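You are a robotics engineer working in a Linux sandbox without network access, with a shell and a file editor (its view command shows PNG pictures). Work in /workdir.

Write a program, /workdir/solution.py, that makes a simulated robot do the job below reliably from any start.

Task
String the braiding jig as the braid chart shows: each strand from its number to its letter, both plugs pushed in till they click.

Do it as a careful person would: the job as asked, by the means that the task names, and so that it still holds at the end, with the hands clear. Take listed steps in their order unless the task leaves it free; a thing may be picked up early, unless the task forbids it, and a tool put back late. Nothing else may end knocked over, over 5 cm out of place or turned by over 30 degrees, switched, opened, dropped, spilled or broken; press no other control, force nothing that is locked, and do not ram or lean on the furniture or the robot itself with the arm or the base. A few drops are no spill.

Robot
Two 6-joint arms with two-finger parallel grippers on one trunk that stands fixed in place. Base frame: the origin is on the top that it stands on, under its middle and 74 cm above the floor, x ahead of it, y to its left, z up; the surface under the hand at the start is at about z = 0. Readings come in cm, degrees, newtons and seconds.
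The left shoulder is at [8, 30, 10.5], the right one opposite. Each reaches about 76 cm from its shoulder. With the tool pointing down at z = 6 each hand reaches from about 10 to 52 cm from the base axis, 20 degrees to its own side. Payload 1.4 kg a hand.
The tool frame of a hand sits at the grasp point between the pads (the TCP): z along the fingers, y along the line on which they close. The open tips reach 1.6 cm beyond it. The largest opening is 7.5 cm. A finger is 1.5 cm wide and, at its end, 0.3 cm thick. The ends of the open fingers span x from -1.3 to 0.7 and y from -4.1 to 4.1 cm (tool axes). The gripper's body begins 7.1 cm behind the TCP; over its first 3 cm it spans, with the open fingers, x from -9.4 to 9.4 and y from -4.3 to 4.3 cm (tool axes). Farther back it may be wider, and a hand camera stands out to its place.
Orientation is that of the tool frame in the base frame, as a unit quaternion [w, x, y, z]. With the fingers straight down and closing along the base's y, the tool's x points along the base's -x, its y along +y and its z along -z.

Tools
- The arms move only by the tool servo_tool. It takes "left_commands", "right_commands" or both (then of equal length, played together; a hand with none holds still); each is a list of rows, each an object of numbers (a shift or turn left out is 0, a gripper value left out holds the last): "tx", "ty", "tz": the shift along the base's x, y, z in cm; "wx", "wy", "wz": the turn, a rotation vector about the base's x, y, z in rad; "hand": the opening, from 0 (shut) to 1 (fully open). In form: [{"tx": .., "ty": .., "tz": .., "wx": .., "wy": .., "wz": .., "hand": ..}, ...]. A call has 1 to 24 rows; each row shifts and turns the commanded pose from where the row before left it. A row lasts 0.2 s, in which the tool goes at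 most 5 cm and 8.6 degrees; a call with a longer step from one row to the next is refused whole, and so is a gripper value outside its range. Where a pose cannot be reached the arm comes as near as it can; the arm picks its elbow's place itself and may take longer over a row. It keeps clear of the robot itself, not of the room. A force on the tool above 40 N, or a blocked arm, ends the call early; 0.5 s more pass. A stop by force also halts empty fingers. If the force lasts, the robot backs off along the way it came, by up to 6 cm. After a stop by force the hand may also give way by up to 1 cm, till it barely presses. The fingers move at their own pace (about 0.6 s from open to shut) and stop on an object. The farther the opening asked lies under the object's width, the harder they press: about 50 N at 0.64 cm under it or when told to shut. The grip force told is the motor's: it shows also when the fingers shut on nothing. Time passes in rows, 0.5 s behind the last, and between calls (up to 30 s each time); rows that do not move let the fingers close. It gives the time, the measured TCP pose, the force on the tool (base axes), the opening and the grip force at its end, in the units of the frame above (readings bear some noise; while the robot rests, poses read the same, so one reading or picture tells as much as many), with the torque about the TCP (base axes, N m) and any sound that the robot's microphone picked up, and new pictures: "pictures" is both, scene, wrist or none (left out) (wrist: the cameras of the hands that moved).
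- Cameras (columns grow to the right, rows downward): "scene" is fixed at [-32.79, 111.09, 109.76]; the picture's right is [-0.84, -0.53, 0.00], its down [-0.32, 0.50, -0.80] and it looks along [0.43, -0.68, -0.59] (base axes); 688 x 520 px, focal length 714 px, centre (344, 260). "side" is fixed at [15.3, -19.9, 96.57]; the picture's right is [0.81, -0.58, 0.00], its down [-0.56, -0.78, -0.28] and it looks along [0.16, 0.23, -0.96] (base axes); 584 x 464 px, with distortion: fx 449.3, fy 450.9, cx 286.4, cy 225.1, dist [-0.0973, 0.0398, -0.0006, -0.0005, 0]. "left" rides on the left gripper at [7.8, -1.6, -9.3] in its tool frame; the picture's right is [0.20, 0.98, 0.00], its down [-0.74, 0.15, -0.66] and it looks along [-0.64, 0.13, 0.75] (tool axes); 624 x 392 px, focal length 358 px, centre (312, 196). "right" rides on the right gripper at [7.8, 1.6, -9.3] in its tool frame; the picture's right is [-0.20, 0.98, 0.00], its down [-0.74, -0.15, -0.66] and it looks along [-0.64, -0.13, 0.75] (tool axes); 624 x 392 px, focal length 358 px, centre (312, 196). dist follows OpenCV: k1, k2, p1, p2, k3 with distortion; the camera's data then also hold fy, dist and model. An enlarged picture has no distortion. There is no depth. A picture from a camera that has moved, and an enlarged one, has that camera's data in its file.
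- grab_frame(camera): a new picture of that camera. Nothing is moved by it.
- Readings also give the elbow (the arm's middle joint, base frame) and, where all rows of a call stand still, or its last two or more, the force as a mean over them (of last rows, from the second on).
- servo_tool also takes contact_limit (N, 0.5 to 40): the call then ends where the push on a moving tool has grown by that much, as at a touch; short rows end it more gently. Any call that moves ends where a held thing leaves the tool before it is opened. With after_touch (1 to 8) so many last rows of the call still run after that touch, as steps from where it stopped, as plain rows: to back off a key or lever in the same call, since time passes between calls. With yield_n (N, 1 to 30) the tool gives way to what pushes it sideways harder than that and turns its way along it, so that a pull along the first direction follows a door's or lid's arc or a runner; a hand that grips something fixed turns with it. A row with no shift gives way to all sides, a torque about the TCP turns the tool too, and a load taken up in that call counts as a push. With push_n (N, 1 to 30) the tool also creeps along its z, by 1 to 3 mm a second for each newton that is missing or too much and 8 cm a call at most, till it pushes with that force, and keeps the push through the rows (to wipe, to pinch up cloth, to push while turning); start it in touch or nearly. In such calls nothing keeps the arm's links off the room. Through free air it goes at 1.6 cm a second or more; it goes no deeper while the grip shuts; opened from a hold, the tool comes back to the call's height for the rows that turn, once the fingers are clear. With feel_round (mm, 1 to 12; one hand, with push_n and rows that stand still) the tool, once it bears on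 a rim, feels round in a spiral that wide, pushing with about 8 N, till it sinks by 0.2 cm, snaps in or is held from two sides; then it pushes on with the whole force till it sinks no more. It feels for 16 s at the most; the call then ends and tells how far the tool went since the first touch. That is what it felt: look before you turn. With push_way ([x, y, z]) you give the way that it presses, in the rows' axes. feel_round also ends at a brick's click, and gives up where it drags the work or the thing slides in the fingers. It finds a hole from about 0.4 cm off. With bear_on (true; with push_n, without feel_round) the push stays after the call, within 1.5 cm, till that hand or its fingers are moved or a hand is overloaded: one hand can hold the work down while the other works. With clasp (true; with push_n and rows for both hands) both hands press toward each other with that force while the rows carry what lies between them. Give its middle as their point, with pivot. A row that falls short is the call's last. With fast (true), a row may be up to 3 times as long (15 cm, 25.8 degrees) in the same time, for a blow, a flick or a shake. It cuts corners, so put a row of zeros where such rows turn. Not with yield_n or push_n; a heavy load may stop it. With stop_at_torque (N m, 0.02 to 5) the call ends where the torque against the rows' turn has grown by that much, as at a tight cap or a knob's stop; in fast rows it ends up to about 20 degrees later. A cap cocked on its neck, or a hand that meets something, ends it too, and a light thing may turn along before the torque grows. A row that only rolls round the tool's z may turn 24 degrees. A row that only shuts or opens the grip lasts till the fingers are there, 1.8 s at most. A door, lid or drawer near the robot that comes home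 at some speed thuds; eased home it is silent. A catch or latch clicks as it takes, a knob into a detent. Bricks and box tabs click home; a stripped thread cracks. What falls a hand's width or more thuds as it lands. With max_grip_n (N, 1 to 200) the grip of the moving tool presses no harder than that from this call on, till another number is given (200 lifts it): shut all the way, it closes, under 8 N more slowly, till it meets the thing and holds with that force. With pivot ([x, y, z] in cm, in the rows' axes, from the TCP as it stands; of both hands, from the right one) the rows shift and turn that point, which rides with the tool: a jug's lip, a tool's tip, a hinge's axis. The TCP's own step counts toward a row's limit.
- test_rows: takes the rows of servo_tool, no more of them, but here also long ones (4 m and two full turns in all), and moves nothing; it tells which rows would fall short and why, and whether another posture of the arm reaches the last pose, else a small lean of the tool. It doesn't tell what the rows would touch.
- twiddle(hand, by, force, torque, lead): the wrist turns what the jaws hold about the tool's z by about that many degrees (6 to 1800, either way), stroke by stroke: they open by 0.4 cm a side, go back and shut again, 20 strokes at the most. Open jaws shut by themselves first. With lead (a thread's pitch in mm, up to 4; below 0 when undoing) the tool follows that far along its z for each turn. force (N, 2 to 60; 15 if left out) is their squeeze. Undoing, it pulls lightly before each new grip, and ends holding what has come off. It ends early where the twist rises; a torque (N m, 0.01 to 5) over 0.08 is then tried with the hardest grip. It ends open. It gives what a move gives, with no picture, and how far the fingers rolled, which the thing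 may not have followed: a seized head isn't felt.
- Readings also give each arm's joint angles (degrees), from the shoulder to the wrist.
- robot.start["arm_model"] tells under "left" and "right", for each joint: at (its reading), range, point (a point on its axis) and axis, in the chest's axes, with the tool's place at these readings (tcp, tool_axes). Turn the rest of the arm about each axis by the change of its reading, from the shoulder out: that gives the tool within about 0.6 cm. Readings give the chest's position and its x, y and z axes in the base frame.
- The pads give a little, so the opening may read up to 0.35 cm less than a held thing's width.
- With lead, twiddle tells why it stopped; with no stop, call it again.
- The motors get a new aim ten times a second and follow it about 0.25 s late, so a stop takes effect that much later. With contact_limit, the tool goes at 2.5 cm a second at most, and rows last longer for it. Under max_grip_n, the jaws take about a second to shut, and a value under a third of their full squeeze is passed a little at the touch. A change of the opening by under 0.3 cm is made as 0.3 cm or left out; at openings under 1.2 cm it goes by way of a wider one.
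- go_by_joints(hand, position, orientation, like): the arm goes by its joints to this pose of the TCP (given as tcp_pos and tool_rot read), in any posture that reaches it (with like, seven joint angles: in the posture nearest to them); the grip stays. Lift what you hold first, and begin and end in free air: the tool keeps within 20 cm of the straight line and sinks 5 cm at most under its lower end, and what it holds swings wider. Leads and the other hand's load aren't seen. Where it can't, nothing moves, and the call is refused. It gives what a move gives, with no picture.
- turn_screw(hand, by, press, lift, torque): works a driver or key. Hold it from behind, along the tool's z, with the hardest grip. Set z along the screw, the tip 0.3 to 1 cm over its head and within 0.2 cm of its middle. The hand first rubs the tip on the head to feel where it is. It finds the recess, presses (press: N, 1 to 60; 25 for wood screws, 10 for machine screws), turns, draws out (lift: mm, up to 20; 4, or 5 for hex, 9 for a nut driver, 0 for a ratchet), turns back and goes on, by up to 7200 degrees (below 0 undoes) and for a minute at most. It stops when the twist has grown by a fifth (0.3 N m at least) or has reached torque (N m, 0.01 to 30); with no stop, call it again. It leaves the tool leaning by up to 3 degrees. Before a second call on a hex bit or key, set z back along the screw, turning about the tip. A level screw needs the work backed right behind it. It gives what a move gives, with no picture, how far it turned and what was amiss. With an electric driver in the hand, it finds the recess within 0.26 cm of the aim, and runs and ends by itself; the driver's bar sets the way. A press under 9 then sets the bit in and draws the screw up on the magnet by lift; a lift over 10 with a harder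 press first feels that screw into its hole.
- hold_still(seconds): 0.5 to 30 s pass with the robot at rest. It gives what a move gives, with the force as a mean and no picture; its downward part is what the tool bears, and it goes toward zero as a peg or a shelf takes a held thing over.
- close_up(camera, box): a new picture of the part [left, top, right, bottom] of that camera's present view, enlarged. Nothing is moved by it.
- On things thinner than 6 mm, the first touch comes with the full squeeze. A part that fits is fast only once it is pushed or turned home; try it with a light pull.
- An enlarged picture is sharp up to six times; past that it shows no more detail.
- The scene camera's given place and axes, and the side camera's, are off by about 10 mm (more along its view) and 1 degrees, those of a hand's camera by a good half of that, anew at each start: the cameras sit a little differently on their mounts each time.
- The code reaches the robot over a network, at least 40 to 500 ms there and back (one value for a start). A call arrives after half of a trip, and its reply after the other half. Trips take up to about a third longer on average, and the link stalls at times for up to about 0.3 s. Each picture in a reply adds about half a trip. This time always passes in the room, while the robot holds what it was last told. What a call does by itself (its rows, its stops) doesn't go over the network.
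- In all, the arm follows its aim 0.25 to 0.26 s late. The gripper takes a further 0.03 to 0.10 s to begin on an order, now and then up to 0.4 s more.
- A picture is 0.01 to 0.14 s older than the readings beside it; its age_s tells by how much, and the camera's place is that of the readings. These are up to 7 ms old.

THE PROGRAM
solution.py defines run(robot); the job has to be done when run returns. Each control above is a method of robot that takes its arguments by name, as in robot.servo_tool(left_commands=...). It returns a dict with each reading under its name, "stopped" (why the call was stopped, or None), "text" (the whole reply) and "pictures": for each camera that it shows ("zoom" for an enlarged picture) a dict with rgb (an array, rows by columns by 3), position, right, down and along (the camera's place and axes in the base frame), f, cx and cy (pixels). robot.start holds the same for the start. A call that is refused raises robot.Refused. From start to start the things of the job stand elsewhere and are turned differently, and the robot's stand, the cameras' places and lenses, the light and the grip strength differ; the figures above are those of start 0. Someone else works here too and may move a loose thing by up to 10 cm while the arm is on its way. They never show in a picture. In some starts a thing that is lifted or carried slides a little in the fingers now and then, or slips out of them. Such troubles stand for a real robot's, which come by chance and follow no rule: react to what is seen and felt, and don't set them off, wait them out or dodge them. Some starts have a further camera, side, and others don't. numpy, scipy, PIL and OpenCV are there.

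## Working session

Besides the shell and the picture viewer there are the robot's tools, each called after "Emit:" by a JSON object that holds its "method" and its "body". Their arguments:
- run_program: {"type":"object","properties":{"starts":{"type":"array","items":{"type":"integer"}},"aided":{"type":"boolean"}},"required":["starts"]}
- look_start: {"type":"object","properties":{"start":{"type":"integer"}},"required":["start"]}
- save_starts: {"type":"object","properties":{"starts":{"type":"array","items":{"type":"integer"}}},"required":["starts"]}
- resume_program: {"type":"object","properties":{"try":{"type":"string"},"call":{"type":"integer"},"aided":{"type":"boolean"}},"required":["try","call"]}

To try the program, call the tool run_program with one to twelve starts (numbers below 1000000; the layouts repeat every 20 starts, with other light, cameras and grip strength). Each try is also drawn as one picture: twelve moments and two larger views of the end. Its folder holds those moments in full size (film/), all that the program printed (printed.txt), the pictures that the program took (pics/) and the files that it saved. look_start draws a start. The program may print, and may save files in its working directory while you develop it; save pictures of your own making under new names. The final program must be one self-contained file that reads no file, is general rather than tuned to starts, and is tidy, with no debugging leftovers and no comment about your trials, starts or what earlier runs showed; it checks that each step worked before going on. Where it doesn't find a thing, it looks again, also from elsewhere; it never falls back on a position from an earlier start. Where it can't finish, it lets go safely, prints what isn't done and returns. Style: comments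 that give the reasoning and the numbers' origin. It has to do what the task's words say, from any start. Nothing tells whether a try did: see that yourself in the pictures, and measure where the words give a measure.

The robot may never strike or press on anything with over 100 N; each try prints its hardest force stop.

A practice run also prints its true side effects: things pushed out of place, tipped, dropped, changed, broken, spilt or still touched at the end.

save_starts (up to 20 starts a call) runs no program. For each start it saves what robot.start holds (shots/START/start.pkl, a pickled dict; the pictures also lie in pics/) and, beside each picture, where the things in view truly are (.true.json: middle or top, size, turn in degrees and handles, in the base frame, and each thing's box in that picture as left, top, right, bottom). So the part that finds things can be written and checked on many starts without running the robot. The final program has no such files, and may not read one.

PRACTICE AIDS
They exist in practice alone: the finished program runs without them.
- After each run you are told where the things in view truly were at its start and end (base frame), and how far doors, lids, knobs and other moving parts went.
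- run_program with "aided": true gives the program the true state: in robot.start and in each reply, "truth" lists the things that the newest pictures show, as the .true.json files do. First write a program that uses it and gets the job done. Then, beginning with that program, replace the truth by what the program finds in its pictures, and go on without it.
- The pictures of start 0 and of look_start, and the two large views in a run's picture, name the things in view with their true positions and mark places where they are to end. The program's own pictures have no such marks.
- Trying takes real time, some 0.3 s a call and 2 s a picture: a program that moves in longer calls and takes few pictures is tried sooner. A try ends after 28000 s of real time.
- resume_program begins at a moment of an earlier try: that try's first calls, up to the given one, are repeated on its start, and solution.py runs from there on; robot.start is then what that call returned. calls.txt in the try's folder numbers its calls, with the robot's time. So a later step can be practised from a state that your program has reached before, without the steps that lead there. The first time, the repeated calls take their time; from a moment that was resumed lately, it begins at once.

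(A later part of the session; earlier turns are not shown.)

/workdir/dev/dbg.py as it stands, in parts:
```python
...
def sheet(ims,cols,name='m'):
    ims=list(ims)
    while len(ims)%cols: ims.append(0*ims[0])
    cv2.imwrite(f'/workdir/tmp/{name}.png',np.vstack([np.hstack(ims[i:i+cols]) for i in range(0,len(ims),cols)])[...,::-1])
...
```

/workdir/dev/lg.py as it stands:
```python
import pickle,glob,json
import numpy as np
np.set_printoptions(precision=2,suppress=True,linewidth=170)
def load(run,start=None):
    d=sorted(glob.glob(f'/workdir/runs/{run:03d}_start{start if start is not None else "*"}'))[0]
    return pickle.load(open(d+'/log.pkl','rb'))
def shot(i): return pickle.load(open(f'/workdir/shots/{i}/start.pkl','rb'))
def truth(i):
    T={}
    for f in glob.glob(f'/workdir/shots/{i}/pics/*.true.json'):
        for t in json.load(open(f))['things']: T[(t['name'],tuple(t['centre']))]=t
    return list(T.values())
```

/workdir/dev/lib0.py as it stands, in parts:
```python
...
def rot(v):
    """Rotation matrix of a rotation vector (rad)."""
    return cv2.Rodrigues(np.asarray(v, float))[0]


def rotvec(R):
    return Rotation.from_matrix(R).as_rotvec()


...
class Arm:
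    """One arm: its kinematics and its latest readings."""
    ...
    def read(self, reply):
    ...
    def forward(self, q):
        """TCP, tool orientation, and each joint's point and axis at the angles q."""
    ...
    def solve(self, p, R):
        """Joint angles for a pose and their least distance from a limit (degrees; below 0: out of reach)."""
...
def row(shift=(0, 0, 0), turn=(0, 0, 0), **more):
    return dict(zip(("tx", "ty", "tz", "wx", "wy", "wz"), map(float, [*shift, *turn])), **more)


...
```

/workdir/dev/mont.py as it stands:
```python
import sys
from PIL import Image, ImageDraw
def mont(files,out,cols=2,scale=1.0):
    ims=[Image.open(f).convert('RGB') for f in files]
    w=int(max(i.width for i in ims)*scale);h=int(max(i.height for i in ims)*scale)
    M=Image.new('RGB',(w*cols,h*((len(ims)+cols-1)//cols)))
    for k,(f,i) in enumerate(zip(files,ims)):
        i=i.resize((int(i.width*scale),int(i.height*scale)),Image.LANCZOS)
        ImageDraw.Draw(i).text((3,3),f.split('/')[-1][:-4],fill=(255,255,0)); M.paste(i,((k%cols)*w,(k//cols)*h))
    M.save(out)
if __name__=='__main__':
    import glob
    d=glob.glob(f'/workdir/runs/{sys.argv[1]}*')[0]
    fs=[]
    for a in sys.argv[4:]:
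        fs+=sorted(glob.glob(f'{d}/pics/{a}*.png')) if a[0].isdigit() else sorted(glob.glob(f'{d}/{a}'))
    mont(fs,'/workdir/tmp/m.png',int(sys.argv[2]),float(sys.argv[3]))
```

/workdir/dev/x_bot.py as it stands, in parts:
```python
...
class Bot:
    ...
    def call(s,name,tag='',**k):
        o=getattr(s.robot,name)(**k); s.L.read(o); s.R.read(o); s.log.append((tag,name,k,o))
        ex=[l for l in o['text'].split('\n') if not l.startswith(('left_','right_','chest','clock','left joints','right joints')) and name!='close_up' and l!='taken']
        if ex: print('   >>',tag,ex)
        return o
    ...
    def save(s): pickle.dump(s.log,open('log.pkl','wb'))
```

View /workdir/tmp/m.png

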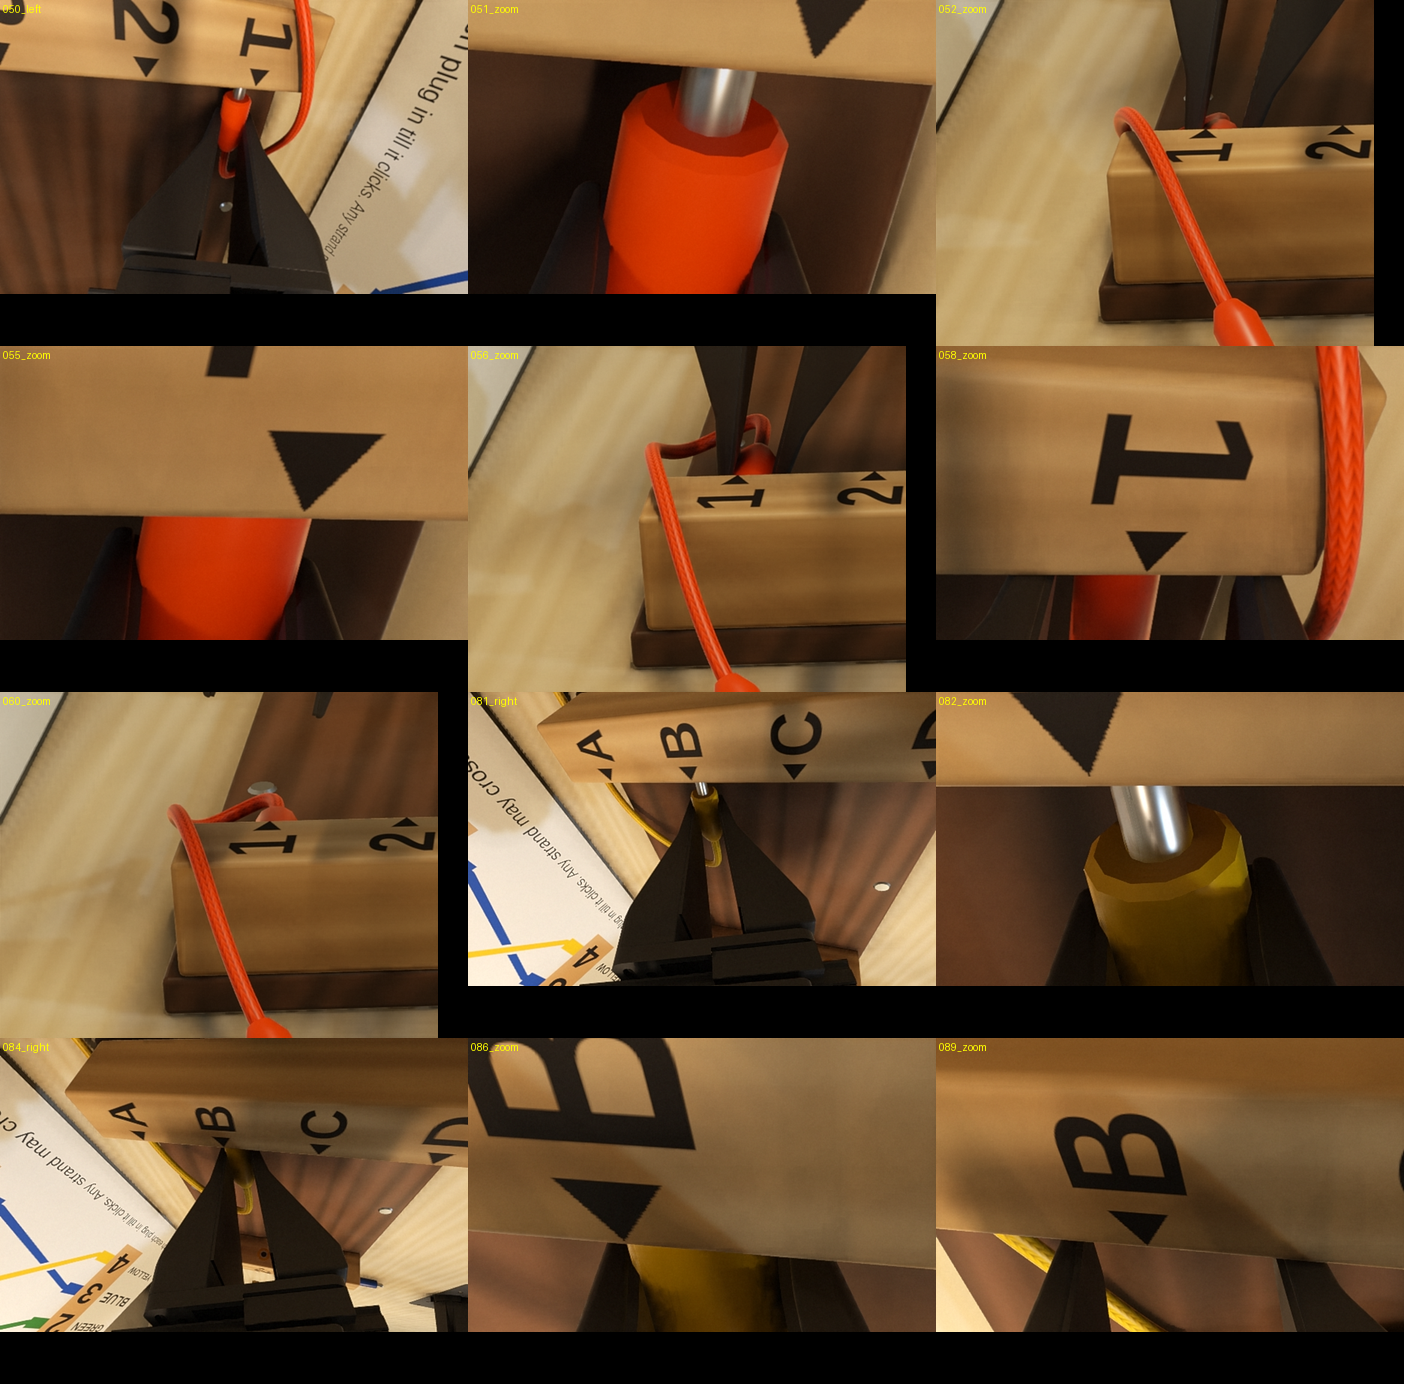

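```bash
cd /workdir/dev; sed -n '42,56p;66,76p' ../runs/007_start11/calls.txt; python3 - <<'E'
from lg import *
L=load(7)
print([(i,t[0]) for i,t in enumerate(L)])
s=shot(11)
m={k:s[k] for k in ('arm_model',)}
open('x_model.py','w').write('from numpy import array\ndef MODEL(s): return dict(s,arm_model=%r)\n'%(m['arm_model'],))
E
cat x_model.py | cut -c1-1500
```

```text
42 79.9 s close_up
43 80.2 s close_up
44 99.2 s servo_tool
45 99.5 s close_up
46 99.8 s close_up
47 101.3 s servo_tool
48 101.6 s close_up
49 103.4 s servo_tool
50 103.7 s close_up
51 106.0 s servo_tool
52 108.1 s servo_tool
53 111.2 s servo_tool
54 113.0 s servo_tool
55 114.3 s servo_tool
56 115.6 s servo_tool
66 130.7 s servo_tool
67 131.7 s servo_tool
68 132.0 s close_up
69 132.4 s close_up
70 151.8 s servo_tool
71 152.1 s close_up
72 152.4 s close_up
73 153.9 s servo_tool
74 154.2 s close_up
75 156.0 s servo_tool
76 156.3 s close_up
[(0, 'start'), (1, 'park'), (2, 'rail'), (3, 'hover'), (4, 'hover'), (5, 'hover'), (6, 'centre'), (7, 'touch'), (8, 'pre'), (9, 'shut'), (10, 'held0'), (11, 'lift'), (12, 'over'), (13, 'appr'), (14, 'appr'), (15, 'appr'), (16, 'appr'), (17, 'appr'), (18, 'held1'), (19, 'side'), (20, 'push'), (21, 'held2'), (22, 'side'), (23, 'open'), (24, 'open'), (25, 'up'), (26, 'side'), (27, 'hover'), (28, 'hover'), (29, 'hover'), (30, 'centre'), (31, 'touch'), (32, 'pre'), (33, 'shut'), (34, 'held0'), (35, 'lift'), (36, 'over'), (37, 'appr'), (38, 'appr'), (39, 'appr'), (40, 'appr'), (41, 'appr'), (42, 'held1'), (43, 'side'), (44, 'push'), (45, 'held2'), (46, 'side'), (47, 'open'), (48, 'open'), (49, 'up'), (50, 'side'), (51, 'park'), (52, 'rail'), (53, 'hover'), (54, 'hover'), (55, 'hover'), (56, 'centre'), (57, 'touch'), (58, 'pre'), (59, 'shut'), (60, 'held0'), (61, 'lift'), (62, 'over'),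 (63, 'appr'), (64, 'appr'), (65, 'appr'), (66, 'appr'), (67, 'appr'), (68, 'held1'), (69, 'side'), (70, 'push'), (71, 'held2'), (72, 'side'), (73, 'open'), (74, 'open'), (75, 'up'), (76, 'side'), (77, 'park')]
from numpy import array
def MODEL(s): return dict(s,arm_model={'left': {'at': [0.55, 25.41, 0.0, 74.85, 80.67, 89.37, 0.55], 'range': [[-148.0, 173.0], [-88.0, 118.0], [0.0, 0.0], [2.0, 175.0], [-88.0, 88.0], [2.0, 178.0], [-118.0, 118.0]], 'point': [[6.0, 30.0, -4.09], [8.0, 29.98, 0.0], [8.0, 29.98, 0.0], [19.33, 29.87, 23.85], [44.5, 29.63, 25.39], [48.33, 29.59, 17.92], [44.33, 29.59, 14.46]], 'axis': [[0.0, 0.0, -1.0], [0.0096, 1.0, 0.0], [0.0, 0.0, 0.0], [0.0096, 1.0, 0.0], [0.0096, 1.0, 0.0], [0.9998, -0.0096, -0.0162], [0.0163, 0.0109, 0.9998]], 'slides': [False, False, False, False, False, False, False], 'tcp': [39.71, 29.45, 1.43], 'tool_axes': [[-0.9999, -0.0001, 0.0163], [-0.0003, 0.9999, -0.0109], [-0.0163, -0.0109, -0.9998]]}, 'right': {'at': [0.41, 26.03, 0.0, 72.71, 83.04, 89.55, 0.61], 'range': [[-148.0, 173.0], [-88.0, 118.0], [0.0, 0.0], [2.0, 175.0], [-88.0, 88.0], [2.0, 178.0], [-118.0, 118.0]], 'point': [[6.0, -30.0, -4.09], [8.0, -29.98, 0.0], [8.0, -29.98, 0.0], [19.59, -29.9, 23.72], [44.71, -29.72, 25.93], [48.43, -29.69, 18.41], [44.37, -29.69, 15.0]], 'axis': [[0.0, 0.0, 1.0], [-0.0072, 1.0, 0.0], [0.0, 0.0, 0.0], [-0.0072, 1.0, 0.0], [-0.0072, 1.0, 0.0], [-0.9995, -0.0072, 0.0311], [-0.0312, 0.0076, -0.9995]], 'slides': [False, False, False, False, False, False, False], 'tcp': [39.57, -29.58, 2.05], 'tool_axes': [[-0.9995, 0.0034, 0.0312], [0.0037, 1.0, 0.0075], [-0.0312, 0.0076, -0.9995]]}})
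```

```bash
cd /workdir/dev; cat > e6.py <<'E'
def run(robot):
    print('arm_model' in robot.start)
    b=Bot(robot); a=b.L
    def cmd(tag,rows,**k):
        o=b.call('servo_tool',tag,**{a.name+'_commands':rows},**k)
        print(tag,a.p-p0,np.degrees(rotvec(a.R@R0.T)),a.force,o.get('left_mean force'),o['left_torque'],[(t['centre'],t['yaw'],t['tilt']) for t in o.get('truth',[]) if t['name']=='orange cord plug' and t['centre'][1]<15])
        return o
    p0,R0=a.p,a.R
    for i in range(8):
        cmd('fwd',[row((0,.4,0)),row(),row()],pictures='wrist')
    for i in range(14):
        cmd('back',[row((0,-.5,0)),row(),row()],pictures='wrist')
    b.save()
E
cat lib0.py x_model.py x_bot.py e6.py > ../solution.py
```

```text
(no output)
```

Emit:
{"method": "resume_program", "body": {"try": "007_start11", "call": 44, "aided": true}}

```text
start 11: the program ran to its end; ended at 131 s after 22 calls; force stops 0; side effects: strand orange a is still touched; picture: runs/008_start11/film.png
truly, at the start (base frame, cm): orange strand middle [23.5, 19.0, 0.4]; orange cord plug middle [11.0, 17.3, 0.7], turned -85.0 degrees; orange cord plug middle [36.0, 19.6, 0.7], turned -85.0 degrees; green strand middle [20.3, -13.1, 0.4]; green cord plug middle [8.0, -10.3, 0.7], turned -100.0 degrees; green cord plug middle [32.8, -14.7, 0.7], turned -100.0 degrees; blue strand middle [31.9, 27.5, 0.4]; blue cord plug middle [19.4, 27.1, 0.7], turned -91.0 degrees; blue cord plug middle [44.5, 26.7, 0.7], turned -91.0 degrees; yellow strand middle [30.8, -19.5, 0.4]; yellow cord plug middle [18.3, -21.4, 0.7], turned -79.0 degrees; yellow cord plug middle [43.0, -16.6, 0.7], turned -79.0 degrees; round bead middle [32.5, 43.5, 0.9], turned -73.0 degrees; hex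 bead middle [39.5, 50.5, 0.8], turned -39.0 degrees; braid chart middle [58.8, 2.2, 13.3], turned -89.0 degrees; bead leaflet middle [58.9, 61.5, 13.3], turned -90.0 degrees
truly, at the end (base frame, cm): orange strand middle [40.0, 11.1, 3.8]; orange cord plug middle [38.5, 9.8, 3.4], turned -178.0 degrees; orange cord plug middle [37.1, 21.1, 1.2], turned -36.0 degrees; green strand middle [20.3, -13.1, 0.4]; green cord plug middle [8.0, -10.3, 0.7], turned -100.0 degrees; green cord plug middle [32.8, -14.7, 0.7], turned -100.0 degrees; blue strand middle [31.9, 27.5, 0.4]; blue cord plug middle [19.4, 27.1, 0.7], turned -91.0 degrees; blue cord plug middle [44.5, 26.7, 0.7], turned -91.0 degrees; yellow strand middle [30.8, -19.5, 0.4]; yellow cord plug middle [18.3, -21.4, 0.7], turned -79.0 degrees; yellow cord plug middle [43.0, -16.6, 0.7], turned -79.0 degrees; braid chart middle [58.8, 2.2, 13.3], turned -89.0 degrees; round bead middle [32.5, 43.5, 0.9], turned -73.0 degrees; hex bead middle [25.5, 43.5, 0.8], turned -5.0 degrees; hex bead middle [39.5, 50.5, 0.8], turned -39.0 degrees
77, -15.08, 0.33] [-0.02, 0.03, 0.16] [([38.4, 9.9, 3.7], -179.0, 79)]
fwd [0.02 0.17 0.08] [-3.18  0.9  -0.49] [ -5.6 -16.8   0.4] [-4.99, -16.26, -0.11] [-0.05, 0.06, 0.2] [([38.4, 9.9, 3.7], -179.0, 78)]
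fwd [0.03 0.21 0.08] [-4.04  0.99 -0.84] [ -6.1 -16.9   0.2] [-5.39, -16.89, 0.68] [-0.09, 0.05, 0.2] [([38.4, 9.9, 3.7], -179.0, 77)]
fwd [0.04 0.25 0.1 ] [-4.66  1.   -1.07] [ -5.2 -17.8   0.4] [-5.99, -17.45, 0.38] [-0.01, 0.09, 0.22] [([38.4, 9.9, 3.7], -179.0, 77)]
fwd [0.03 0.29 0.11] [-5.46  1.01 -1.33] [ -6.2 -18.1   0.2] [-5.31, -18.26, 0.03] [-0.05, 0.08, 0.21] [([38.4, 9.9, 3.7], -179.0, 76)]
back [0.01 0.25 0.11] [-5.54  1.09 -1.34] [ -5.4 -15.6  -0.6] [-5.66, -15.29, -1.09] [-0.15, 0.1, 0.13] [([38.4, 9.9, 3.7], -179.0, 76)]
back [0.   0.21 0.12] [-5.52  1.08 -1.51] [ -5.  -13.5  -2.2] [-5.62, -12.47, -2.1] [-0.22, 0.07, 0.08] [([38.4, 9.9, 3.7], -179.0, 76)]
back [0.02 0.15 0.11] [-5.19  1.4  -1.4 ] [ -3.9 -10.6  -2.3] [-5.3, -10.78, -1.93] [-0.25, 0.09, 0.03] [([38.4, 9.9, 3.7], -179.0, 76)]
back [0.02 0.1  0.1 ] [-4.37  1.54 -1.4 ] [ -5.8 -10.   -2.5] [-5.4, -9.76, -1.75] [-0.22, 0.06, 0.04] [([38.4, 9.9, 3.7], -179.0, 77)]
back [0.   0.06 0.07] [-3.27  1.53 -1.02] [-4.2 -8.9 -1.6] [-5.2, -9.04, -1.48] [-0.22, 0.08, 0.02] [([38.4, 9.9, 3.7], -179.0, 78)]
back [0.02 0.02 0.05] [-2.39  1.6  -0.76] [-4.6 -9.  -2.4] [-4.55, -8.48, -1.97] [-0.26, 0.04, 0.0] [([38.4, 9.9, 3.7], -179.0, 79)]
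back [ 0.03 -0.06  0.03] [-1.47  1.44 -0.24] [-4.5 -7.7 -3.2] [-4.42, -7.54, -1.93] [-0.23, 0.1, 0.02] [([38.4, 9.8, 3.6], -179.0, 80)]
back [ 0.04 -0.11  0.01] [-0.53  1.41  0.03] [-3.9 -9.1 -2.4] [-4.08, -6.68, -2.92] [-0.22, 0.07, -0.02] [([38.5, 9.8, 3.6], -179.0, 81)]
back [ 0.06 -0.17 -0.01] [0.56 1.4  0.57] [-4.2 -6.1 -2. ] [-3.88, -5.91, -2.25] [-0.2, 0.07, 0.03] [([38.5, 9.8, 3.6], -179.0, 82)]
back [ 0.08 -0.22 -0.03] [1.5  1.22 0.85] [-3.9 -5.4 -2.1] [-3.84, -5.48, -2.5] [-0.18, 0.06, 0.05] [([38.5, 9.8, 3.5], -179.0, 83)]
back [ 0.1  -0.27 -0.05] [2.44 1.37 1.19] [-3.  -4.7 -4.5] [-3.85, -4.4, -2.78] [-0.2, 0.04, 0.03] [([38.5, 9.8, 3.5], -179.0, 84)]
back [ 0.13 -0.33 -0.05] [3.46 1.27 1.56] [-2.8 -3.1 -3.3] [-2.88, -3.43, -3.73] [-0.18, 0.05, 0.04] [([38.5, 9.8, 3.5], -179.0, 85)]
back [ 0.16 -0.4  -0.09] [4.56 1.24 1.93] [-2.2 -2.2 -4.2] [-3.38, -2.65, -3.31] [-0.23, 0.05, 0.01] [([38.5, 9.8, 3.4], -178.0, 86)]
back [ 0.17 -0.44 -0.11] [5.34 1.06 2.19] [-2.1 -1.7 -4. ] [-2.71, -2.05, -3.4] [-0.16, 0.05, 0.01] [([38.5, 9.8, 3.4], -178.0, 87)]
```

```bash
cd /workdir/dev; head -8 ../runs/008_start11/printed.txt; python3 mont.py 008 3 0.75 '*_left' >/dev/null 2>&1; ls ../runs/008_start11/pics | head -30; python3 - <<'E'
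from dbg import *
L=load(8)
ims=[]
for i in (1,8,14,22):
    ims.append(L[i][3]['pictures']['left']['rgb'])
sheet(ims,2)
print(L[3][3]['text'])
E
```

```text
True
fwd [0.01 0.02 0.01] [-0.08  0.08 -0.01] [ -6.  -11.3  -1.9] [-5.66, -11.97, -0.66] [-0.04, -0.01, 0.12] [([38.4, 9.9, 3.6], -179.0, 81)]
fwd [0.03 0.04 0.02] [-0.63  0.5  -0.1 ] [ -5.6 -12.5   0.1] [-4.59, -13.84, 0.02] [-0.04, 0.05, 0.14] [([38.4, 9.9, 3.6], -179.0, 81)]
fwd [0.03 0.07 0.03] [-1.41  0.7  -0.27] [ -5.1 -14.6   0.3] [-4.77, -14.5, 0.48] [0.02, 0.06, 0.16] [([38.4, 9.9, 3.6], -179.0, 80)]
fwd [0.02 0.12 0.05] [-2.31  0.8  -0.3 ] [ -4.7 -14.8  -0.1] [-4.77, -15.08, 0.33] [-0.02, 0.03, 0.16] [([38.4, 9.9, 3.7], -179.0, 79)]
fwd [0.02 0.17 0.08] [-3.18  0.9  -0.49] [ -5.6 -16.8   0.4] [-4.99, -16.26, -0.11] [-0.05, 0.06, 0.2] [([38.4, 9.9, 3.7], -179.0, 78)]
fwd [0.03 0.21 0.08] [-4.04  0.99 -0.84] [ -6.1 -16.9   0.2] [-5.39, -16.89, 0.68] [-0.09, 0.05, 0.2] [([38.4, 9.9, 3.7], -179.0, 77)]
fwd [0.04 0.25 0.1 ] [-4.66  1.   -1.07] [ -5.2 -17.8   0.4] [-5.99, -17.45, 0.38] [-0.01, 0.09, 0.22] [([38.4, 9.9, 3.7], -179.0, 77)]
054_left.json
054_left.png
056_left.json
056_left.png
057_left.json
057_left.png
058_left.json
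058_left.png
059_left.json
059_left.png
061_left.json
061_left.png
062_left.json
062_left.png
063_left.json
063_left.png
064_left.json
064_left.png
066_left.json
066_left.png
067_left.json
067_left.png
068_left.json
068_left.png
069_left.json
069_left.png
070_left.json
070_left.png
072_left.json
072_left.png
clock: 103.5
left_tcp_pos: [38.83, 9.77, 4.87]
left_tool_rot: [0.12, 0.726, 0.677, 0.032]
left_ft_force: [-5.1, -14.6, 0.3]
left_mean force: [-4.77, -14.5, 0.48]
left_torque: [0.02, 0.06, 0.16]
left_gripper_width: 1.18
left_grip_force: 56.6
left_joint angles: [37.7, 18.9, 0.0, 100.5, 46.5, 91.3, -56.4]
left_elbow: [14.39, 23.5, 35.5]
right_tcp_pos: [27.99, -26.1, 13.93]
right_tool_rot: [0.077, -0.376, 0.923, 0.031]
right_ft_force: [0.1, -0.5, 0.4]
right_mean force: [0.28, 0.0, -0.08]
right_torque: [-0.01, 0.04, -0.02]
right_gripper_width: 7.5
right_grip_force: 0.1
right_joint angles: [12.3, -9.9, 0.0, 109.5, 72.3, 85.1, -31.7]
right_elbow: [3.5, -30.5, 36.52]
left joints allow a turn about the tool's z of: [50.0, -190.0]
chest position: [-0.0, 0.01, 10.51]
chest axes: [[1.0, 0.0, 0.0], [0.0, 1.0, 0.0], [0.0, 0.0, 1.0]]
```

View /workdir/tmp/m.png

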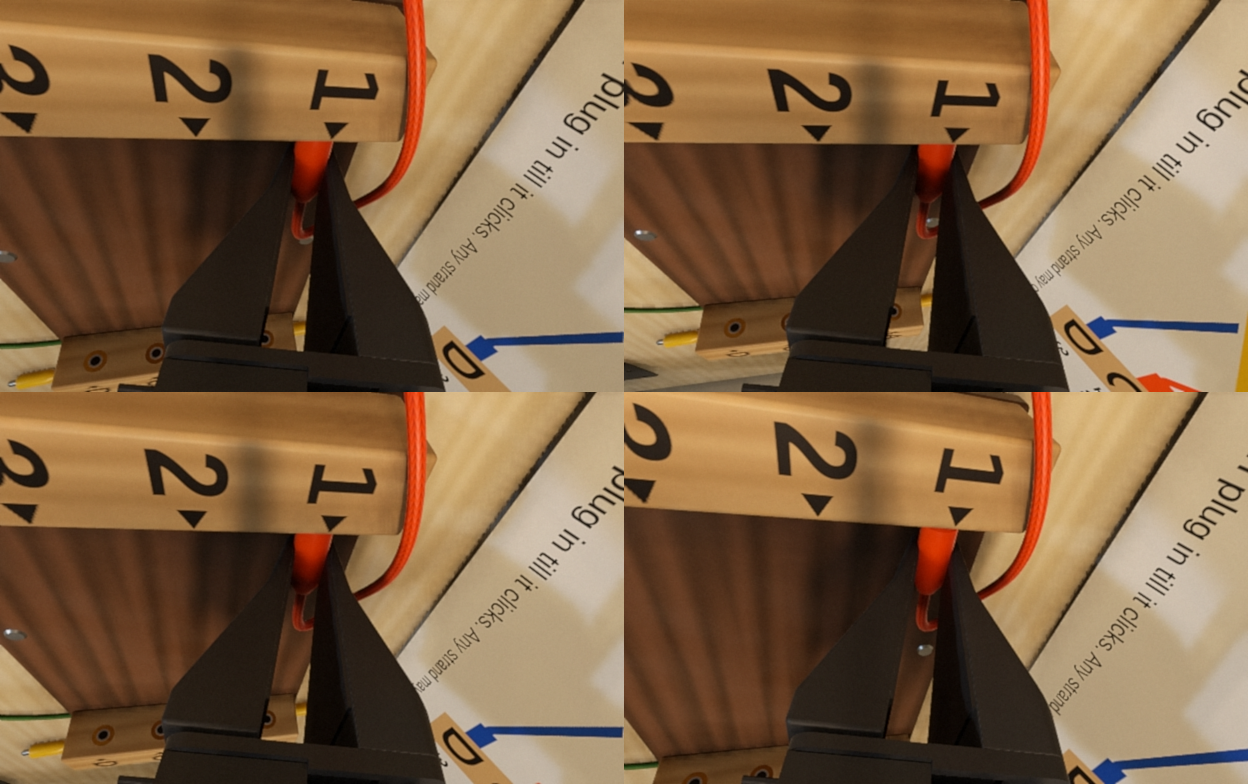

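```bash
cd /workdir/dev; cat > t_k.py <<'E'
from dbg import *
L=load(8); a=Arm(L[0][3],'left')
S=[];d=np.zeros(3)
for tag,name,k,o in L[1:]:
    d=d+[sum(r[c] for r in k['left_commands']) for c in ('tx','ty','tz')]
    a.read(o); p,R,pts,ax=a.forward(a.q)
    F=np.array(o['left_mean force']);T=np.array(o['left_torque'])
    tau=np.cross(ax,(p-pts)/100)@F+ax@T
    S.append((d.copy(),a.q.copy(),tau)); print(d[1].round(1),np.degrees(a.q),tau,a.p-p)
a.read(L[0][3]); p0,R0=a.forward(a.q)[:2]
def res(x):
    out=[]
    for d,q,tau in S:
        qc=a.solve(p0+x[:3]+d,rot(x[3:6])@R0)[0]
        out.append(-x[6:]*(qc-q)-tau)
    return np.ravel(out)
r=least_squares(res,np.r_[0,4,0,0,0,0,80,80,80,10,10,10],diff_step=None,x_scale=[1,1,1,.1,.1,.1,10,10,10,1,1,1],jac='3-point')
print(r.x,np.degrees(r.x[3:6]),r.fun.reshape(-1,6).std(0))
E
python3 t_k.py
```

```text
0.4 [ 38.4  19.3 100.2  46.7  93.  -55.8] [ 4.95  0.04 -0.77 -0.72 -2.17  0.34] [ 0.   -0.04 -0.02]
0.8 [ 38.1  19.2 100.2  46.6  92.3 -56.1] [ 5.34 -0.27 -1.5  -1.16 -2.34  0.31] [-0.03  0.01 -0.03]
1.2 [ 37.7  18.9 100.5  46.5  91.3 -56.4] [ 5.56 -0.4  -1.63 -1.17 -2.39  0.32] [ 0.04 -0.01 -0.  ]
1.6 [ 37.3  18.4 101.1  45.8  90.5 -56.8] [ 5.76 -0.41 -1.72 -1.27 -2.5   0.33] [-0.03  0.02 -0.01]
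2.0 [ 36.8  17.8 101.7  45.3  89.5 -57.2] [ 6.15 -0.26 -1.71 -1.35 -2.75  0.39] [-0.03 -0.01 -0.04]
2.4 [ 36.5  17.4 102.2  44.8  88.8 -57.6] [ 6.43 -0.58 -1.96 -1.41 -2.88  0.4 ] [-0.02  0.02 -0.05]
2.8 [ 36.2  17.  102.7  44.4  88.1 -58. ] [ 6.71 -0.37 -1.73 -1.26 -2.98  0.44] [ 0.01  0.02 -0.03]
3.2 [ 35.8  16.5 103.4  43.8  87.3 -58.4] [ 6.84 -0.33 -1.94 -1.49 -3.08  0.41] [ 0.03 -0.01 -0.  ]
2.7 [ 35.8  16.5 103.4  43.8  87.2 -58.4] [ 6.02  0.15 -1.04 -1.   -2.84  0.39] [ 0.02 -0.03  0.  ]
2.2 [ 35.9  16.5 103.3  43.8  87.2 -58.4] [ 5.14  0.54 -0.32 -0.63 -2.52  0.36] [ 0.    0.02 -0.04]
1.7 [ 35.9  17.  102.7  44.5  87.3 -58.4] [ 4.57  0.51 -0.15 -0.47 -2.3   0.31] [ 0.02 -0.08  0.02]
1.2 [ 36.3  17.6 101.9  45.3  88.  -58.1] [ 4.25  0.47 -0.02 -0.35 -2.11  0.31] [ 0.04 -0.05  0.02]
0.7 [ 36.8  18.3 101.   46.   89.1 -57.5] [ 4.    0.4  -0.04 -0.31 -2.    0.29] [-0.03  0.   -0.01]
0.2 [ 37.2  19.  100.1  46.9  89.9 -57.1] [ 3.71  0.51 -0.04 -0.42 -1.89  0.25] [-0.    0.02 -0.01]
-0.3 [ 37.7  19.5  99.6  47.3  91.  -56.4] [ 3.35  0.58  0.13 -0.26 -1.75  0.27] [ 0.02 -0.01  0.01]
-0.8 [ 38.1  20.1  98.8  48.   91.9 -55.9] [ 3.05  0.93  0.44 -0.21 -1.63  0.22] [ 0.   -0.   -0.03]
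-1.3 [ 38.5  20.9  97.8  48.9  92.9 -55.3] [ 2.71  0.71  0.34 -0.16 -1.45  0.25] [-0.02 -0.02 -0.03]
-1.8 [ 38.9  21.6  97.1  49.5  93.8 -54.7] [ 2.54  0.82  0.47 -0.11 -1.37  0.27] [ 0.   -0.03  0.03]
-2.3 [ 39.3  22.4  96.   50.5  94.7 -54. ] [ 2.21  0.93  0.7   0.01 -1.25  0.25] [ 0.   -0.   -0.02]
-2.8 [ 39.7  23.1  95.2  51.2  95.7 -53.5] [ 1.68  1.29  0.91 -0.01 -1.08  0.23] [-0.   -0.03  0.01]
-3.3 [ 40.1  24.   94.1  52.2  96.5 -52.9] [ 1.56  1.15  1.01  0.14 -1.05  0.23] [ 0.03 -0.    0.  ]
-3.8 [ 40.4  24.5  93.6  52.6  97.3 -52.5] [ 1.23  1.22  1.02  0.15 -0.86  0.19] [ 0.01 -0.02  0.02]
[ 2.17  4.59  2.92  0.13 -0.09  0.01 70.7   4.46 78.67 15.   11.91  3.32] [ 7.19 -5.37  0.51] [0.16 0.61 0.25 0.4  0.39 0.03]
```

```bash
cd /workdir/dev; cat >> t_k.py <<'E'
def ik(p,R,q):
    for _ in range(8):
        p0,R0,pts,ax=a.forward(q)
        q=q+np.linalg.solve(np.vstack([np.cross(ax,p0-pts).T,ax.T]),np.r_[p-p0,rotvec(R@R0.T)])
    return q
def res(x):
    return np.ravel([-x[6:]*(ik(p0+x[:3]+d,rot(x[3:6])@R0,q)-q)-tau for d,q,tau in S])*np.tile([1,1,1,2,2,8],len(S))
for sg in (1,-1):
  r=least_squares(res,np.r_[0,4,0,0,0,0,sg*np.array([80,80,80,10,10,10])],x_scale=[1,1,1,.1,.1,.1,10,10,10,1,1,1])
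  print(r.x,np.degrees(r.x[3:6]),r.fun.reshape(-1,6).std(0))
E
python3 t_k.py | tail -2
```

```text
[  1.9    4.55   0.5    0.16  -0.04   0.    74.12 -54.66  69.59  16.15  12.2    3.38] [ 9.03 -2.18  0.09] [0.18 0.34 0.19 0.82 0.75 0.22]
[ -3.55 -20.55  20.76  -1.44  -0.06  -1.1   98.41 -47.27  65.83  -0.44  -1.38  -1.24] [-82.26  -3.7  -63.03] [0.38 0.46 0.23 1.08 1.34 0.28]
```

```bash
cd /workdir/dev; cat >> t_k.py <<'E'
D=np.array([ik(p0+[1.5,3.5,0]+d,rot([.15,0,0])@R0,q)-q for d,q,tau in S]);T=np.array([s[2] for s in S])
for j in range(6):
    c=np.polyfit(D[:,j],T[:,j],1); print(j+1,c,np.std(np.polyval(c,D[:,j])-T[:,j]).round(2),np.degrees(D[[0,7,9,12,21],j]))
E
python3 t_k.py | tail -6
```

```text
1 [-77.03   1.2 ] 0.21 [-3.11 -4.19 -2.94 -1.89 -0.15]
2 [54.45 -1.99] 0.3 [2.29 1.73 2.89 2.91 2.79]
3 [-59.59  -2.45] 0.17 [-1.94 -0.5  -1.98 -2.21 -3.63]
4 [-16.93   0.62] 0.41 [4.32 5.37 6.   4.81 1.85]
5 [-11.52  -0.4 ] 0.37 [ 6.3  11.4  11.72 10.14  2.75]
6 [-3.55  0.07] 0.03 [-4.43 -5.5  -4.16 -3.11 -2.76]
```

```bash
cd /workdir/dev; cat > e6.py <<'E'
K=np.array([80,80,80,10,10,10.])
def run(robot):
    b=Bot(robot); a=b.L
    def cmd(tag,rows,**k):
        o=b.call('servo_tool',tag,**{a.name+'_commands':rows},**k)
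        print(tag,a.p-p0,np.degrees(rotvec(a.R@R0.T)),o.get('left_mean force'),[(t['centre'],t['yaw'],t['tilt']) for t in o.get('truth',[]) if t['name']=='orange cord plug' and t['centre'][1]<15])
        return o
    p0,R0=a.p,rot([np.radians(8),0,0])@a.R
    def step(tag,dF,gain=1):
        p,R,pts,ax=a.forward(a.q); tip=p+R@[2.4,0,1.1]
        J=np.vstack([np.cross(ax,p-pts).T,ax.T]); Jt=np.cross(ax,tip-pts)
        d=J@((Jt@dF/100)/K)
        w=gain*rotvec(R0@a.R.T); d+=np.r_[np.cross(w,p-tip),w]
        return cmd(tag,[row(d[:3]/3,d[3:]/3)]*3+[row(),row()],pictures='wrist')
    step('fix',np.zeros(3))
    for i in range(7): step('fwd',np.array([0,2.5,0]))
    for i in range(14): step('back',np.array([0,-3,0]),0.5)
    b.save()
E
cat lib0.py x_bot.py e6.py > ../solution.py
```

```text
(no output)
```

Emit:
{"method": "resume_program", "body": {"try": "007_start11", "call": 44, "aided": true}}

```text
start 11: the program ran to its end; ended at 139 s after 22 calls; force stops 0; side effects: strand orange a is still touched; picture: runs/009_start11/film.png
truly, at the start (base frame, cm): orange strand middle [23.5, 19.0, 0.4]; orange cord plug middle [11.0, 17.3, 0.7], turned -85.0 degrees; orange cord plug middle [36.0, 19.6, 0.7], turned -85.0 degrees; green strand middle [20.3, -13.1, 0.4]; green cord plug middle [8.0, -10.3, 0.7], turned -100.0 degrees; green cord plug middle [32.8, -14.7, 0.7], turned -100.0 degrees; blue strand middle [31.9, 27.5, 0.4]; blue cord plug middle [19.4, 27.1, 0.7], turned -91.0 degrees; blue cord plug middle [44.5, 26.7, 0.7], turned -91.0 degrees; yellow strand middle [30.8, -19.5, 0.4]; yellow cord plug middle [18.3, -21.4, 0.7], turned -79.0 degrees; yellow cord plug middle [43.0, -16.6, 0.7], turned -79.0 degrees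; round bead middle [32.5, 43.5, 0.9], turned -73.0 degrees; hex bead middle [39.5, 50.5, 0.8], turned -39.0 degrees; braid chart middle [58.8, 2.2, 13.3], turned -89.0 degrees; bead leaflet middle [58.9, 61.5, 13.3], turned -90.0 degrees
truly, at the end (base frame, cm): orange strand middle [40.2, 11.5, 3.3]; orange cord plug middle [38.5, 10.3, 3.1], turned 178.0 degrees; orange cord plug middle [37.5, 21.5, 1.2], turned -29.0 degrees; green strand middle [20.3, -13.1, 0.4]; green cord plug middle [8.0, -10.3, 0.7], turned -100.0 degrees; green cord plug middle [32.8, -14.7, 0.7], turned -100.0 degrees; blue strand middle [31.9, 27.5, 0.4]; blue cord plug middle [19.4, 27.1, 0.7], turned -91.0 degrees; blue cord plug middle [44.5, 26.7, 0.7], turned -91.0 degrees; yellow strand middle [30.8, -19.5, 0.4]; yellow cord plug middle [18.3, -21.4, 0.7], turned -79.0 degrees; yellow cord plug middle [43.0, -16.6, 0.7], turned -79.0 degrees; braid chart middle [58.8, 2.2, 13.3], turned -89.0 degrees; round bead middle [32.5, 43.5, 0.9], turned -73.0 degrees; hex bead middle [25.5, 43.5, 0.8], turned -5.0 degrees; hex bead middle [39.5, 50.5, 0.8], turned -39.0 degrees
fix [ 0.02 -0.16 -0.17] [-2.09  0.02  0.5 ] [-5.67, -8.31, -0.05] [([38.5, 9.9, 3.4], 179.0, 87)]
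fwd [ 0.02 -0.06 -0.25] [ 0.02 -0.07  0.58] [-5.99, -11.99, 2.47] [([38.5, 10.0, 3.3], 179.0, 89)]
   >> fwd ['heard: snap']
fwd [ 0.04  0.41 -0.35] [ 1.44 -0.62  0.81] [-6.17, -15.58, 4.65] [([38.5, 10.4, 3.3], 179.0, 91)]
fwd [ 0.06  0.5  -0.39] [ 1.02 -1.01  0.75] [-7.14, -19.82, 5.53] [([38.5, 10.4, 3.3], 179.0, 91)]
fwd [ 0.06  0.63 -0.43] [ 0.65 -0.9   0.39] [-9.1, -22.05, 6.34] [([38.5, 10.4, 3.3], 179.0, 91)]
fwd [ 0.08  0.73 -0.57] [ 0.09 -0.39 -0.16] [-9.84, -25.58, 6.97] [([38.5, 10.4, 3.2], 178.0, 93)]
fwd [ 0.1   0.86 -0.64] [ 0.13 -0.15  0.26] [-10.45, -27.92, 7.51] [([38.5, 10.4, 3.2], 178.0, 94)]
fwd [ 0.04  1.4  -1.03] [0.5  0.24 0.72] [-11.51, -30.44, 7.64] [([38.5, 10.3, 3.1], 178.0, 97)]
back [ 0.15  1.17 -0.87] [0.   0.03 0.01] [-10.02, -25.92, 6.94] [([38.5, 10.3, 3.1], 177.0, 97)]
back [ 0.15  1.06 -0.85] [-0.11  0.2  -0.41] [-8.72, -21.24, 2.9] [([38.5, 10.3, 3.1], 177.0, 97)]
back [ 0.13  0.96 -0.85] [-0.09  0.46 -1.22] [-7.56, -18.13, 1.93] [([38.5, 10.3, 3.1], 176.0, 98)]
back [ 0.13  0.88 -0.81] [ 0.01  0.86 -1.2 ] [-7.01, -14.05, -0.83] [([38.5, 10.3, 3.1], 176.0, 98)]
back [ 0.11  0.79 -0.8 ] [-0.22  0.79 -1.39] [-5.99, -10.65, -2.96] [([38.5, 10.3, 3.1], 176.0, 98)]
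back [ 0.12  0.66 -0.76] [-0.05  1.12 -1.28] [-5.38, -7.56, -4.8] [([38.5, 10.3, 3.1], 176.0, 98)]
back [ 0.19  0.52 -0.75] [-0.48  1.05 -1.17] [-3.31, -3.42, -4.65] [([38.5, 10.3, 3.1], 176.0, 98)]
back [ 0.22  0.41 -0.71] [-0.59  0.8  -0.95] [-2.61, -0.47, -4.07] [([38.5, 10.3, 3.1], 177.0, 98)]
back [ 0.19  0.25 -0.73] [-0.78  0.81 -0.72] [-4.24, 3.0, -5.34] [([38.5, 10.3, 3.1], 177.0, 98)]
back [ 0.17  0.05 -0.72] [-0.86  0.47 -0.16] [-4.62, 5.57, -4.32] [([38.5, 10.3, 3.1], 178.0, 98)]
back [ 0.18 -0.02 -0.7 ] [-0.61 -0.04  0.34] [-4.03, 6.87, -3.11] [([38.5, 10.3, 3.1], 178.0, 98)]
back [ 0.16 -0.16 -0.77] [-0.53 -0.12  0.35] [-5.6, 9.79, -1.5] [([38.5, 10.3, 3.1], 178.0, 99)]
back [ 0.18 -0.25 -0.77] [-0.74 -0.28  0.65] [-6.62, 13.02, -0.56] [([38.5, 10.3, 3.1], 178.0, 98)]
back [ 0.17 -0.36 -0.8 ] [-0.82 -0.36  0.64] [-7.17, 14.31, 2.45] [([38.5, 10.3, 3.1], 178.0, 99)]
```

```bash
cd /workdir/runs; cat 009*/printed.txt | head -12
```

```text
fix [ 0.02 -0.16 -0.17] [-2.09  0.02  0.5 ] [-5.67, -8.31, -0.05] [([38.5, 9.9, 3.4], 179.0, 87)]
fwd [ 0.02 -0.06 -0.25] [ 0.02 -0.07  0.58] [-5.99, -11.99, 2.47] [([38.5, 10.0, 3.3], 179.0, 89)]
   >> fwd ['heard: snap']
fwd [ 0.04  0.41 -0.35] [ 1.44 -0.62  0.81] [-6.17, -15.58, 4.65] [([38.5, 10.4, 3.3], 179.0, 91)]
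fwd [ 0.06  0.5  -0.39] [ 1.02 -1.01  0.75] [-7.14, -19.82, 5.53] [([38.5, 10.4, 3.3], 179.0, 91)]
fwd [ 0.06  0.63 -0.43] [ 0.65 -0.9   0.39] [-9.1, -22.05, 6.34] [([38.5, 10.4, 3.3], 179.0, 91)]
fwd [ 0.08  0.73 -0.57] [ 0.09 -0.39 -0.16] [-9.84, -25.58, 6.97] [([38.5, 10.4, 3.2], 178.0, 93)]
fwd [ 0.1   0.86 -0.64] [ 0.13 -0.15  0.26] [-10.45, -27.92, 7.51] [([38.5, 10.4, 3.2], 178.0, 94)]
fwd [ 0.04  1.4  -1.03] [0.5  0.24 0.72] [-11.51, -30.44, 7.64] [([38.5, 10.3, 3.1], 178.0, 97)]
back [ 0.15  1.17 -0.87] [0.   0.03 0.01] [-10.02, -25.92, 6.94] [([38.5, 10.3, 3.1], 177.0, 97)]
back [ 0.15  1.06 -0.85] [-0.11  0.2  -0.41] [-8.72, -21.24, 2.9] [([38.5, 10.3, 3.1], 177.0, 97)]
back [ 0.13  0.96 -0.85] [-0.09  0.46 -1.22] [-7.56, -18.13, 1.93] [([38.5, 10.3, 3.1], 176.0, 98)]
```

```bash
cd /workdir/dev; cat > e6.py <<'E'
K=np.array([80,80,80,10,10,10.])
def run(robot):
    b=Bot(robot); a=b.L
    o=b.call('hold_still',seconds=.5)
    def cmd(tag,rows,**k):
        return b.call('servo_tool',tag,**{a.name+'_commands':rows},**k)
    def tr(o): return [(t['centre'],t['yaw'],t['tilt']) for t in o.get('truth',[]) if t['name']=='orange cord plug' and t['centre'][1]<15]
    tip=np.array([2.4,0,1.1]); R0=a.R; t0=a.p+a.R@tip
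    def settle(t,R,n=6,tol=.04):
        E=[]
        for i in range(n):
            e=t-a.p-a.R@tip; E.append(np.abs(e[[0,2]]).max())
            if E[-1]<tol and abs(e[1])<.1: break
            w=rotvec(R@a.R.T)
            cmd('s',[row(t-R@tip-a.p,w)])
        print('  settle',np.array(E))
    def spring(F):
        p,R,pts,ax=a.forward(a.q)
        return np.vstack([np.cross(ax,p-pts).T,ax.T])@((np.cross(ax,p+R@tip-pts)@F/100)/K)
    for dx,dz in [(0,0),(0,.2),(0,.4),(0,-.2),(0,-.4),(-.2,0),(-.4,0),(-.6,0),(.2,0)]:
        t=t0+[dx,-.3,dz]
        settle(t+[0,-.4,0],R0,2);settle(t,R0)
        o=cmd('look',[row()],pictures='wrist'); s0=tr(o); p0=a.p+a.R@tip
        d=spring(np.array([0,4,0]))
        o=cmd('in',[row((0,.3,0))]*4+[row(d[:3]/4,d[3:]/4)]*4+[row()]*2,pictures='wrist')
        print(dx,dz,s0,'->',tr(o),a.p+a.R@tip-p0,np.degrees(rotvec(a.R@R0.T)),o['left_mean force'])
        cmd('out',[row(-d[:3]/4,-d[3:]/4)]*4+[row((0,-.4,0))]*4)
    b.save()
E
cat lib0.py x_bot.py e6.py > ../solution.py
```

```text
(no output)
```

Emit:
{"method": "resume_program", "body": {"try": "007_start11", "call": 41, "aided": true}}

```text
start 11: the program ran to its end; ended at 196 s after 93 calls; force stops 0; side effects: strand orange a is still touched; picture: runs/010_start11/film.png
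truly, at the start (base frame, cm): orange strand middle [23.5, 19.0, 0.4]; orange cord plug middle [11.0, 17.3, 0.7], turned -85.0 degrees; orange cord plug middle [36.0, 19.6, 0.7], turned -85.0 degrees; green strand middle [20.3, -13.1, 0.4]; green cord plug middle [8.0, -10.3, 0.7], turned -100.0 degrees; green cord plug middle [32.8, -14.7, 0.7], turned -100.0 degrees; blue strand middle [31.9, 27.5, 0.4]; blue cord plug middle [19.4, 27.1, 0.7], turned -91.0 degrees; blue cord plug middle [44.5, 26.7, 0.7], turned -91.0 degrees; yellow strand middle [30.8, -19.5, 0.4]; yellow cord plug middle [18.3, -21.4, 0.7], turned -79.0 degrees; yellow cord plug middle [43.0, -16.6, 0.7], turned -79.0 degrees; round bead middle [32.5, 43.5, 0.9], turned -73.0 degrees; hex bead middle [39.5, 50.5, 0.8], turned -39.0 degrees; braid chart middle [58.8, 2.2, 13.3], turned -89.0 degrees; bead leaflet middle [58.9, 61.5, 13.3], turned -90.0 degrees
truly, at the end (base frame, cm): orange strand middle [40.8, 10.8, 3.8]; orange cord plug middle [39.1, 8.7, 3.5], turned -180.0 degrees; orange cord plug middle [39.9, 21.6, 1.2], turned -48.0 degrees; green strand middle [20.3, -13.1, 0.4]; green cord plug middle [8.0, -10.3, 0.7], turned -100.0 degrees; green cord plug middle [32.8, -14.7, 0.7], turned -100.0 degrees; blue strand middle [31.9, 27.5, 0.4]; blue cord plug middle [19.4, 27.1, 0.7], turned -91.0 degrees; blue cord plug middle [44.5, 26.7, 0.7], turned -91.0 degrees; yellow strand middle [30.8, -19.5, 0.4]; yellow cord plug middle [18.3, -21.4, 0.7], turned -79.0 degrees; yellow cord plug middle [43.0, -16.6, 0.7], turned -79.0 degrees; braid chart middle [58.8, 2.2, 13.3], turned -89.0 degrees; round bead middle [32.5, 43.5, 0.9], turned -73.0 degrees; hex bead middle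 [25.5, 43.5, 0.8], turned -5.0 degrees; hex bead middle [39.5, 50.5, 0.8], turned -39.0 degrees
  settle [0.   0.13]
  settle [0.71 0.1  0.05 0.04 0.18 0.17]
0 0 [([38.6, 9.1, 2.9], -180.0, 96)] -> [([38.6, 9.4, 2.6], 180.0, 95)] [-0.    0.65 -0.33] [-0.02  0.11 -0.49] [-0.08, -6.22, 0.35]
  settle [0.26 0.05]
  settle [0.07 0.01 0.16 0.44 0.24 0.11]
0 0.2 [([38.7, 9.1, 3.3], -180.0, 98)] -> [([38.8, 9.4, 3.7], 180.0, 97)] [0.02 0.6  0.34] [-0.57 -0.29 -0.66] [-0.14, -6.57, 0.69]
  settle [0.63 0.01]
  settle [0.01 0.09 0.33 0.29 0.07 0.02]
0 0.4 [([38.6, 9.1, 3.4], -180.0, 98)] -> [([38.6, 9.4, 3.5], 180.0, 97)] [0.03 0.65 0.  ] [-0.47 -0.81 -0.27] [0.15, -6.69, 0.7]
  settle [1.18 0.41]
  settle [0.3  0.42 0.35 0.04]
0 -0.2 [([38.6, 8.9, 2.9], 180.0, 98)] -> [([38.6, 9.7, 3.1], 180.0, 97)] [-0.13  0.97  0.14] [-0.47 -0.2  -0.81] [-0.3, -6.56, -0.27]
  settle [0.85 0.13]
  settle [0.09 0.08 0.39 0.18 0.12 0.2 ]
0 -0.4 [([38.6, 9.1, 2.8], 180.0, 98)] -> [([38.5, 9.4, 2.6], 180.0, 97)] [-0.18  0.66 -0.2 ] [-0.53 -0.23 -0.33] [-0.61, -6.18, -0.12]
  settle [0.18 0.05]
  settle [0.09 0.2  0.35 0.12 0.08 0.05]
-0.2 0 [([38.6, 8.9, 3.5], -180.0, 98)] -> [([38.6, 9.6, 3.1], 180.0, 97)] [-0.08  1.   -0.36] [-0.1   0.19 -0.49] [-0.96, -5.44, -0.8]
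  settle [0.68 0.17]
  settle [0.1  0.28 0.43 0.23 0.01]
-0.4 0 [([38.2, 9.1, 3.0], 180.0, 97)] -> [([38.5, 9.6, 3.1], 179.0, 95)] [0.26 0.81 0.08] [-0.45 -0.8  -0.43] [0.59, -5.38, 0.13]
  settle [0.67 0.08]
  settle [0.05 0.02 0.45 0.36 0.07 0.05]
-0.6 0 [([38.1, 8.9, 3.2], 180.0, 96)] -> [([38.6, 9.6, 3.2], 180.0, 94)] [ 0.36  0.92 -0.07] [-0.71 -0.39 -0.2 ] [0.18, -4.95, -0.28]
  settle [0.67 0.15]
  settle [0.05 0.22 0.36 0.04 0.04 0.03]
0.2 0 [([38.8, 9.1, 3.0], 180.0, 95)] -> [([38.8, 9.5, 3.1], -180.0, 94)] [-0.07  0.65  0.05] [-0.41 -0.25  0.01] [-1.13, -6.42, -0.01]
```

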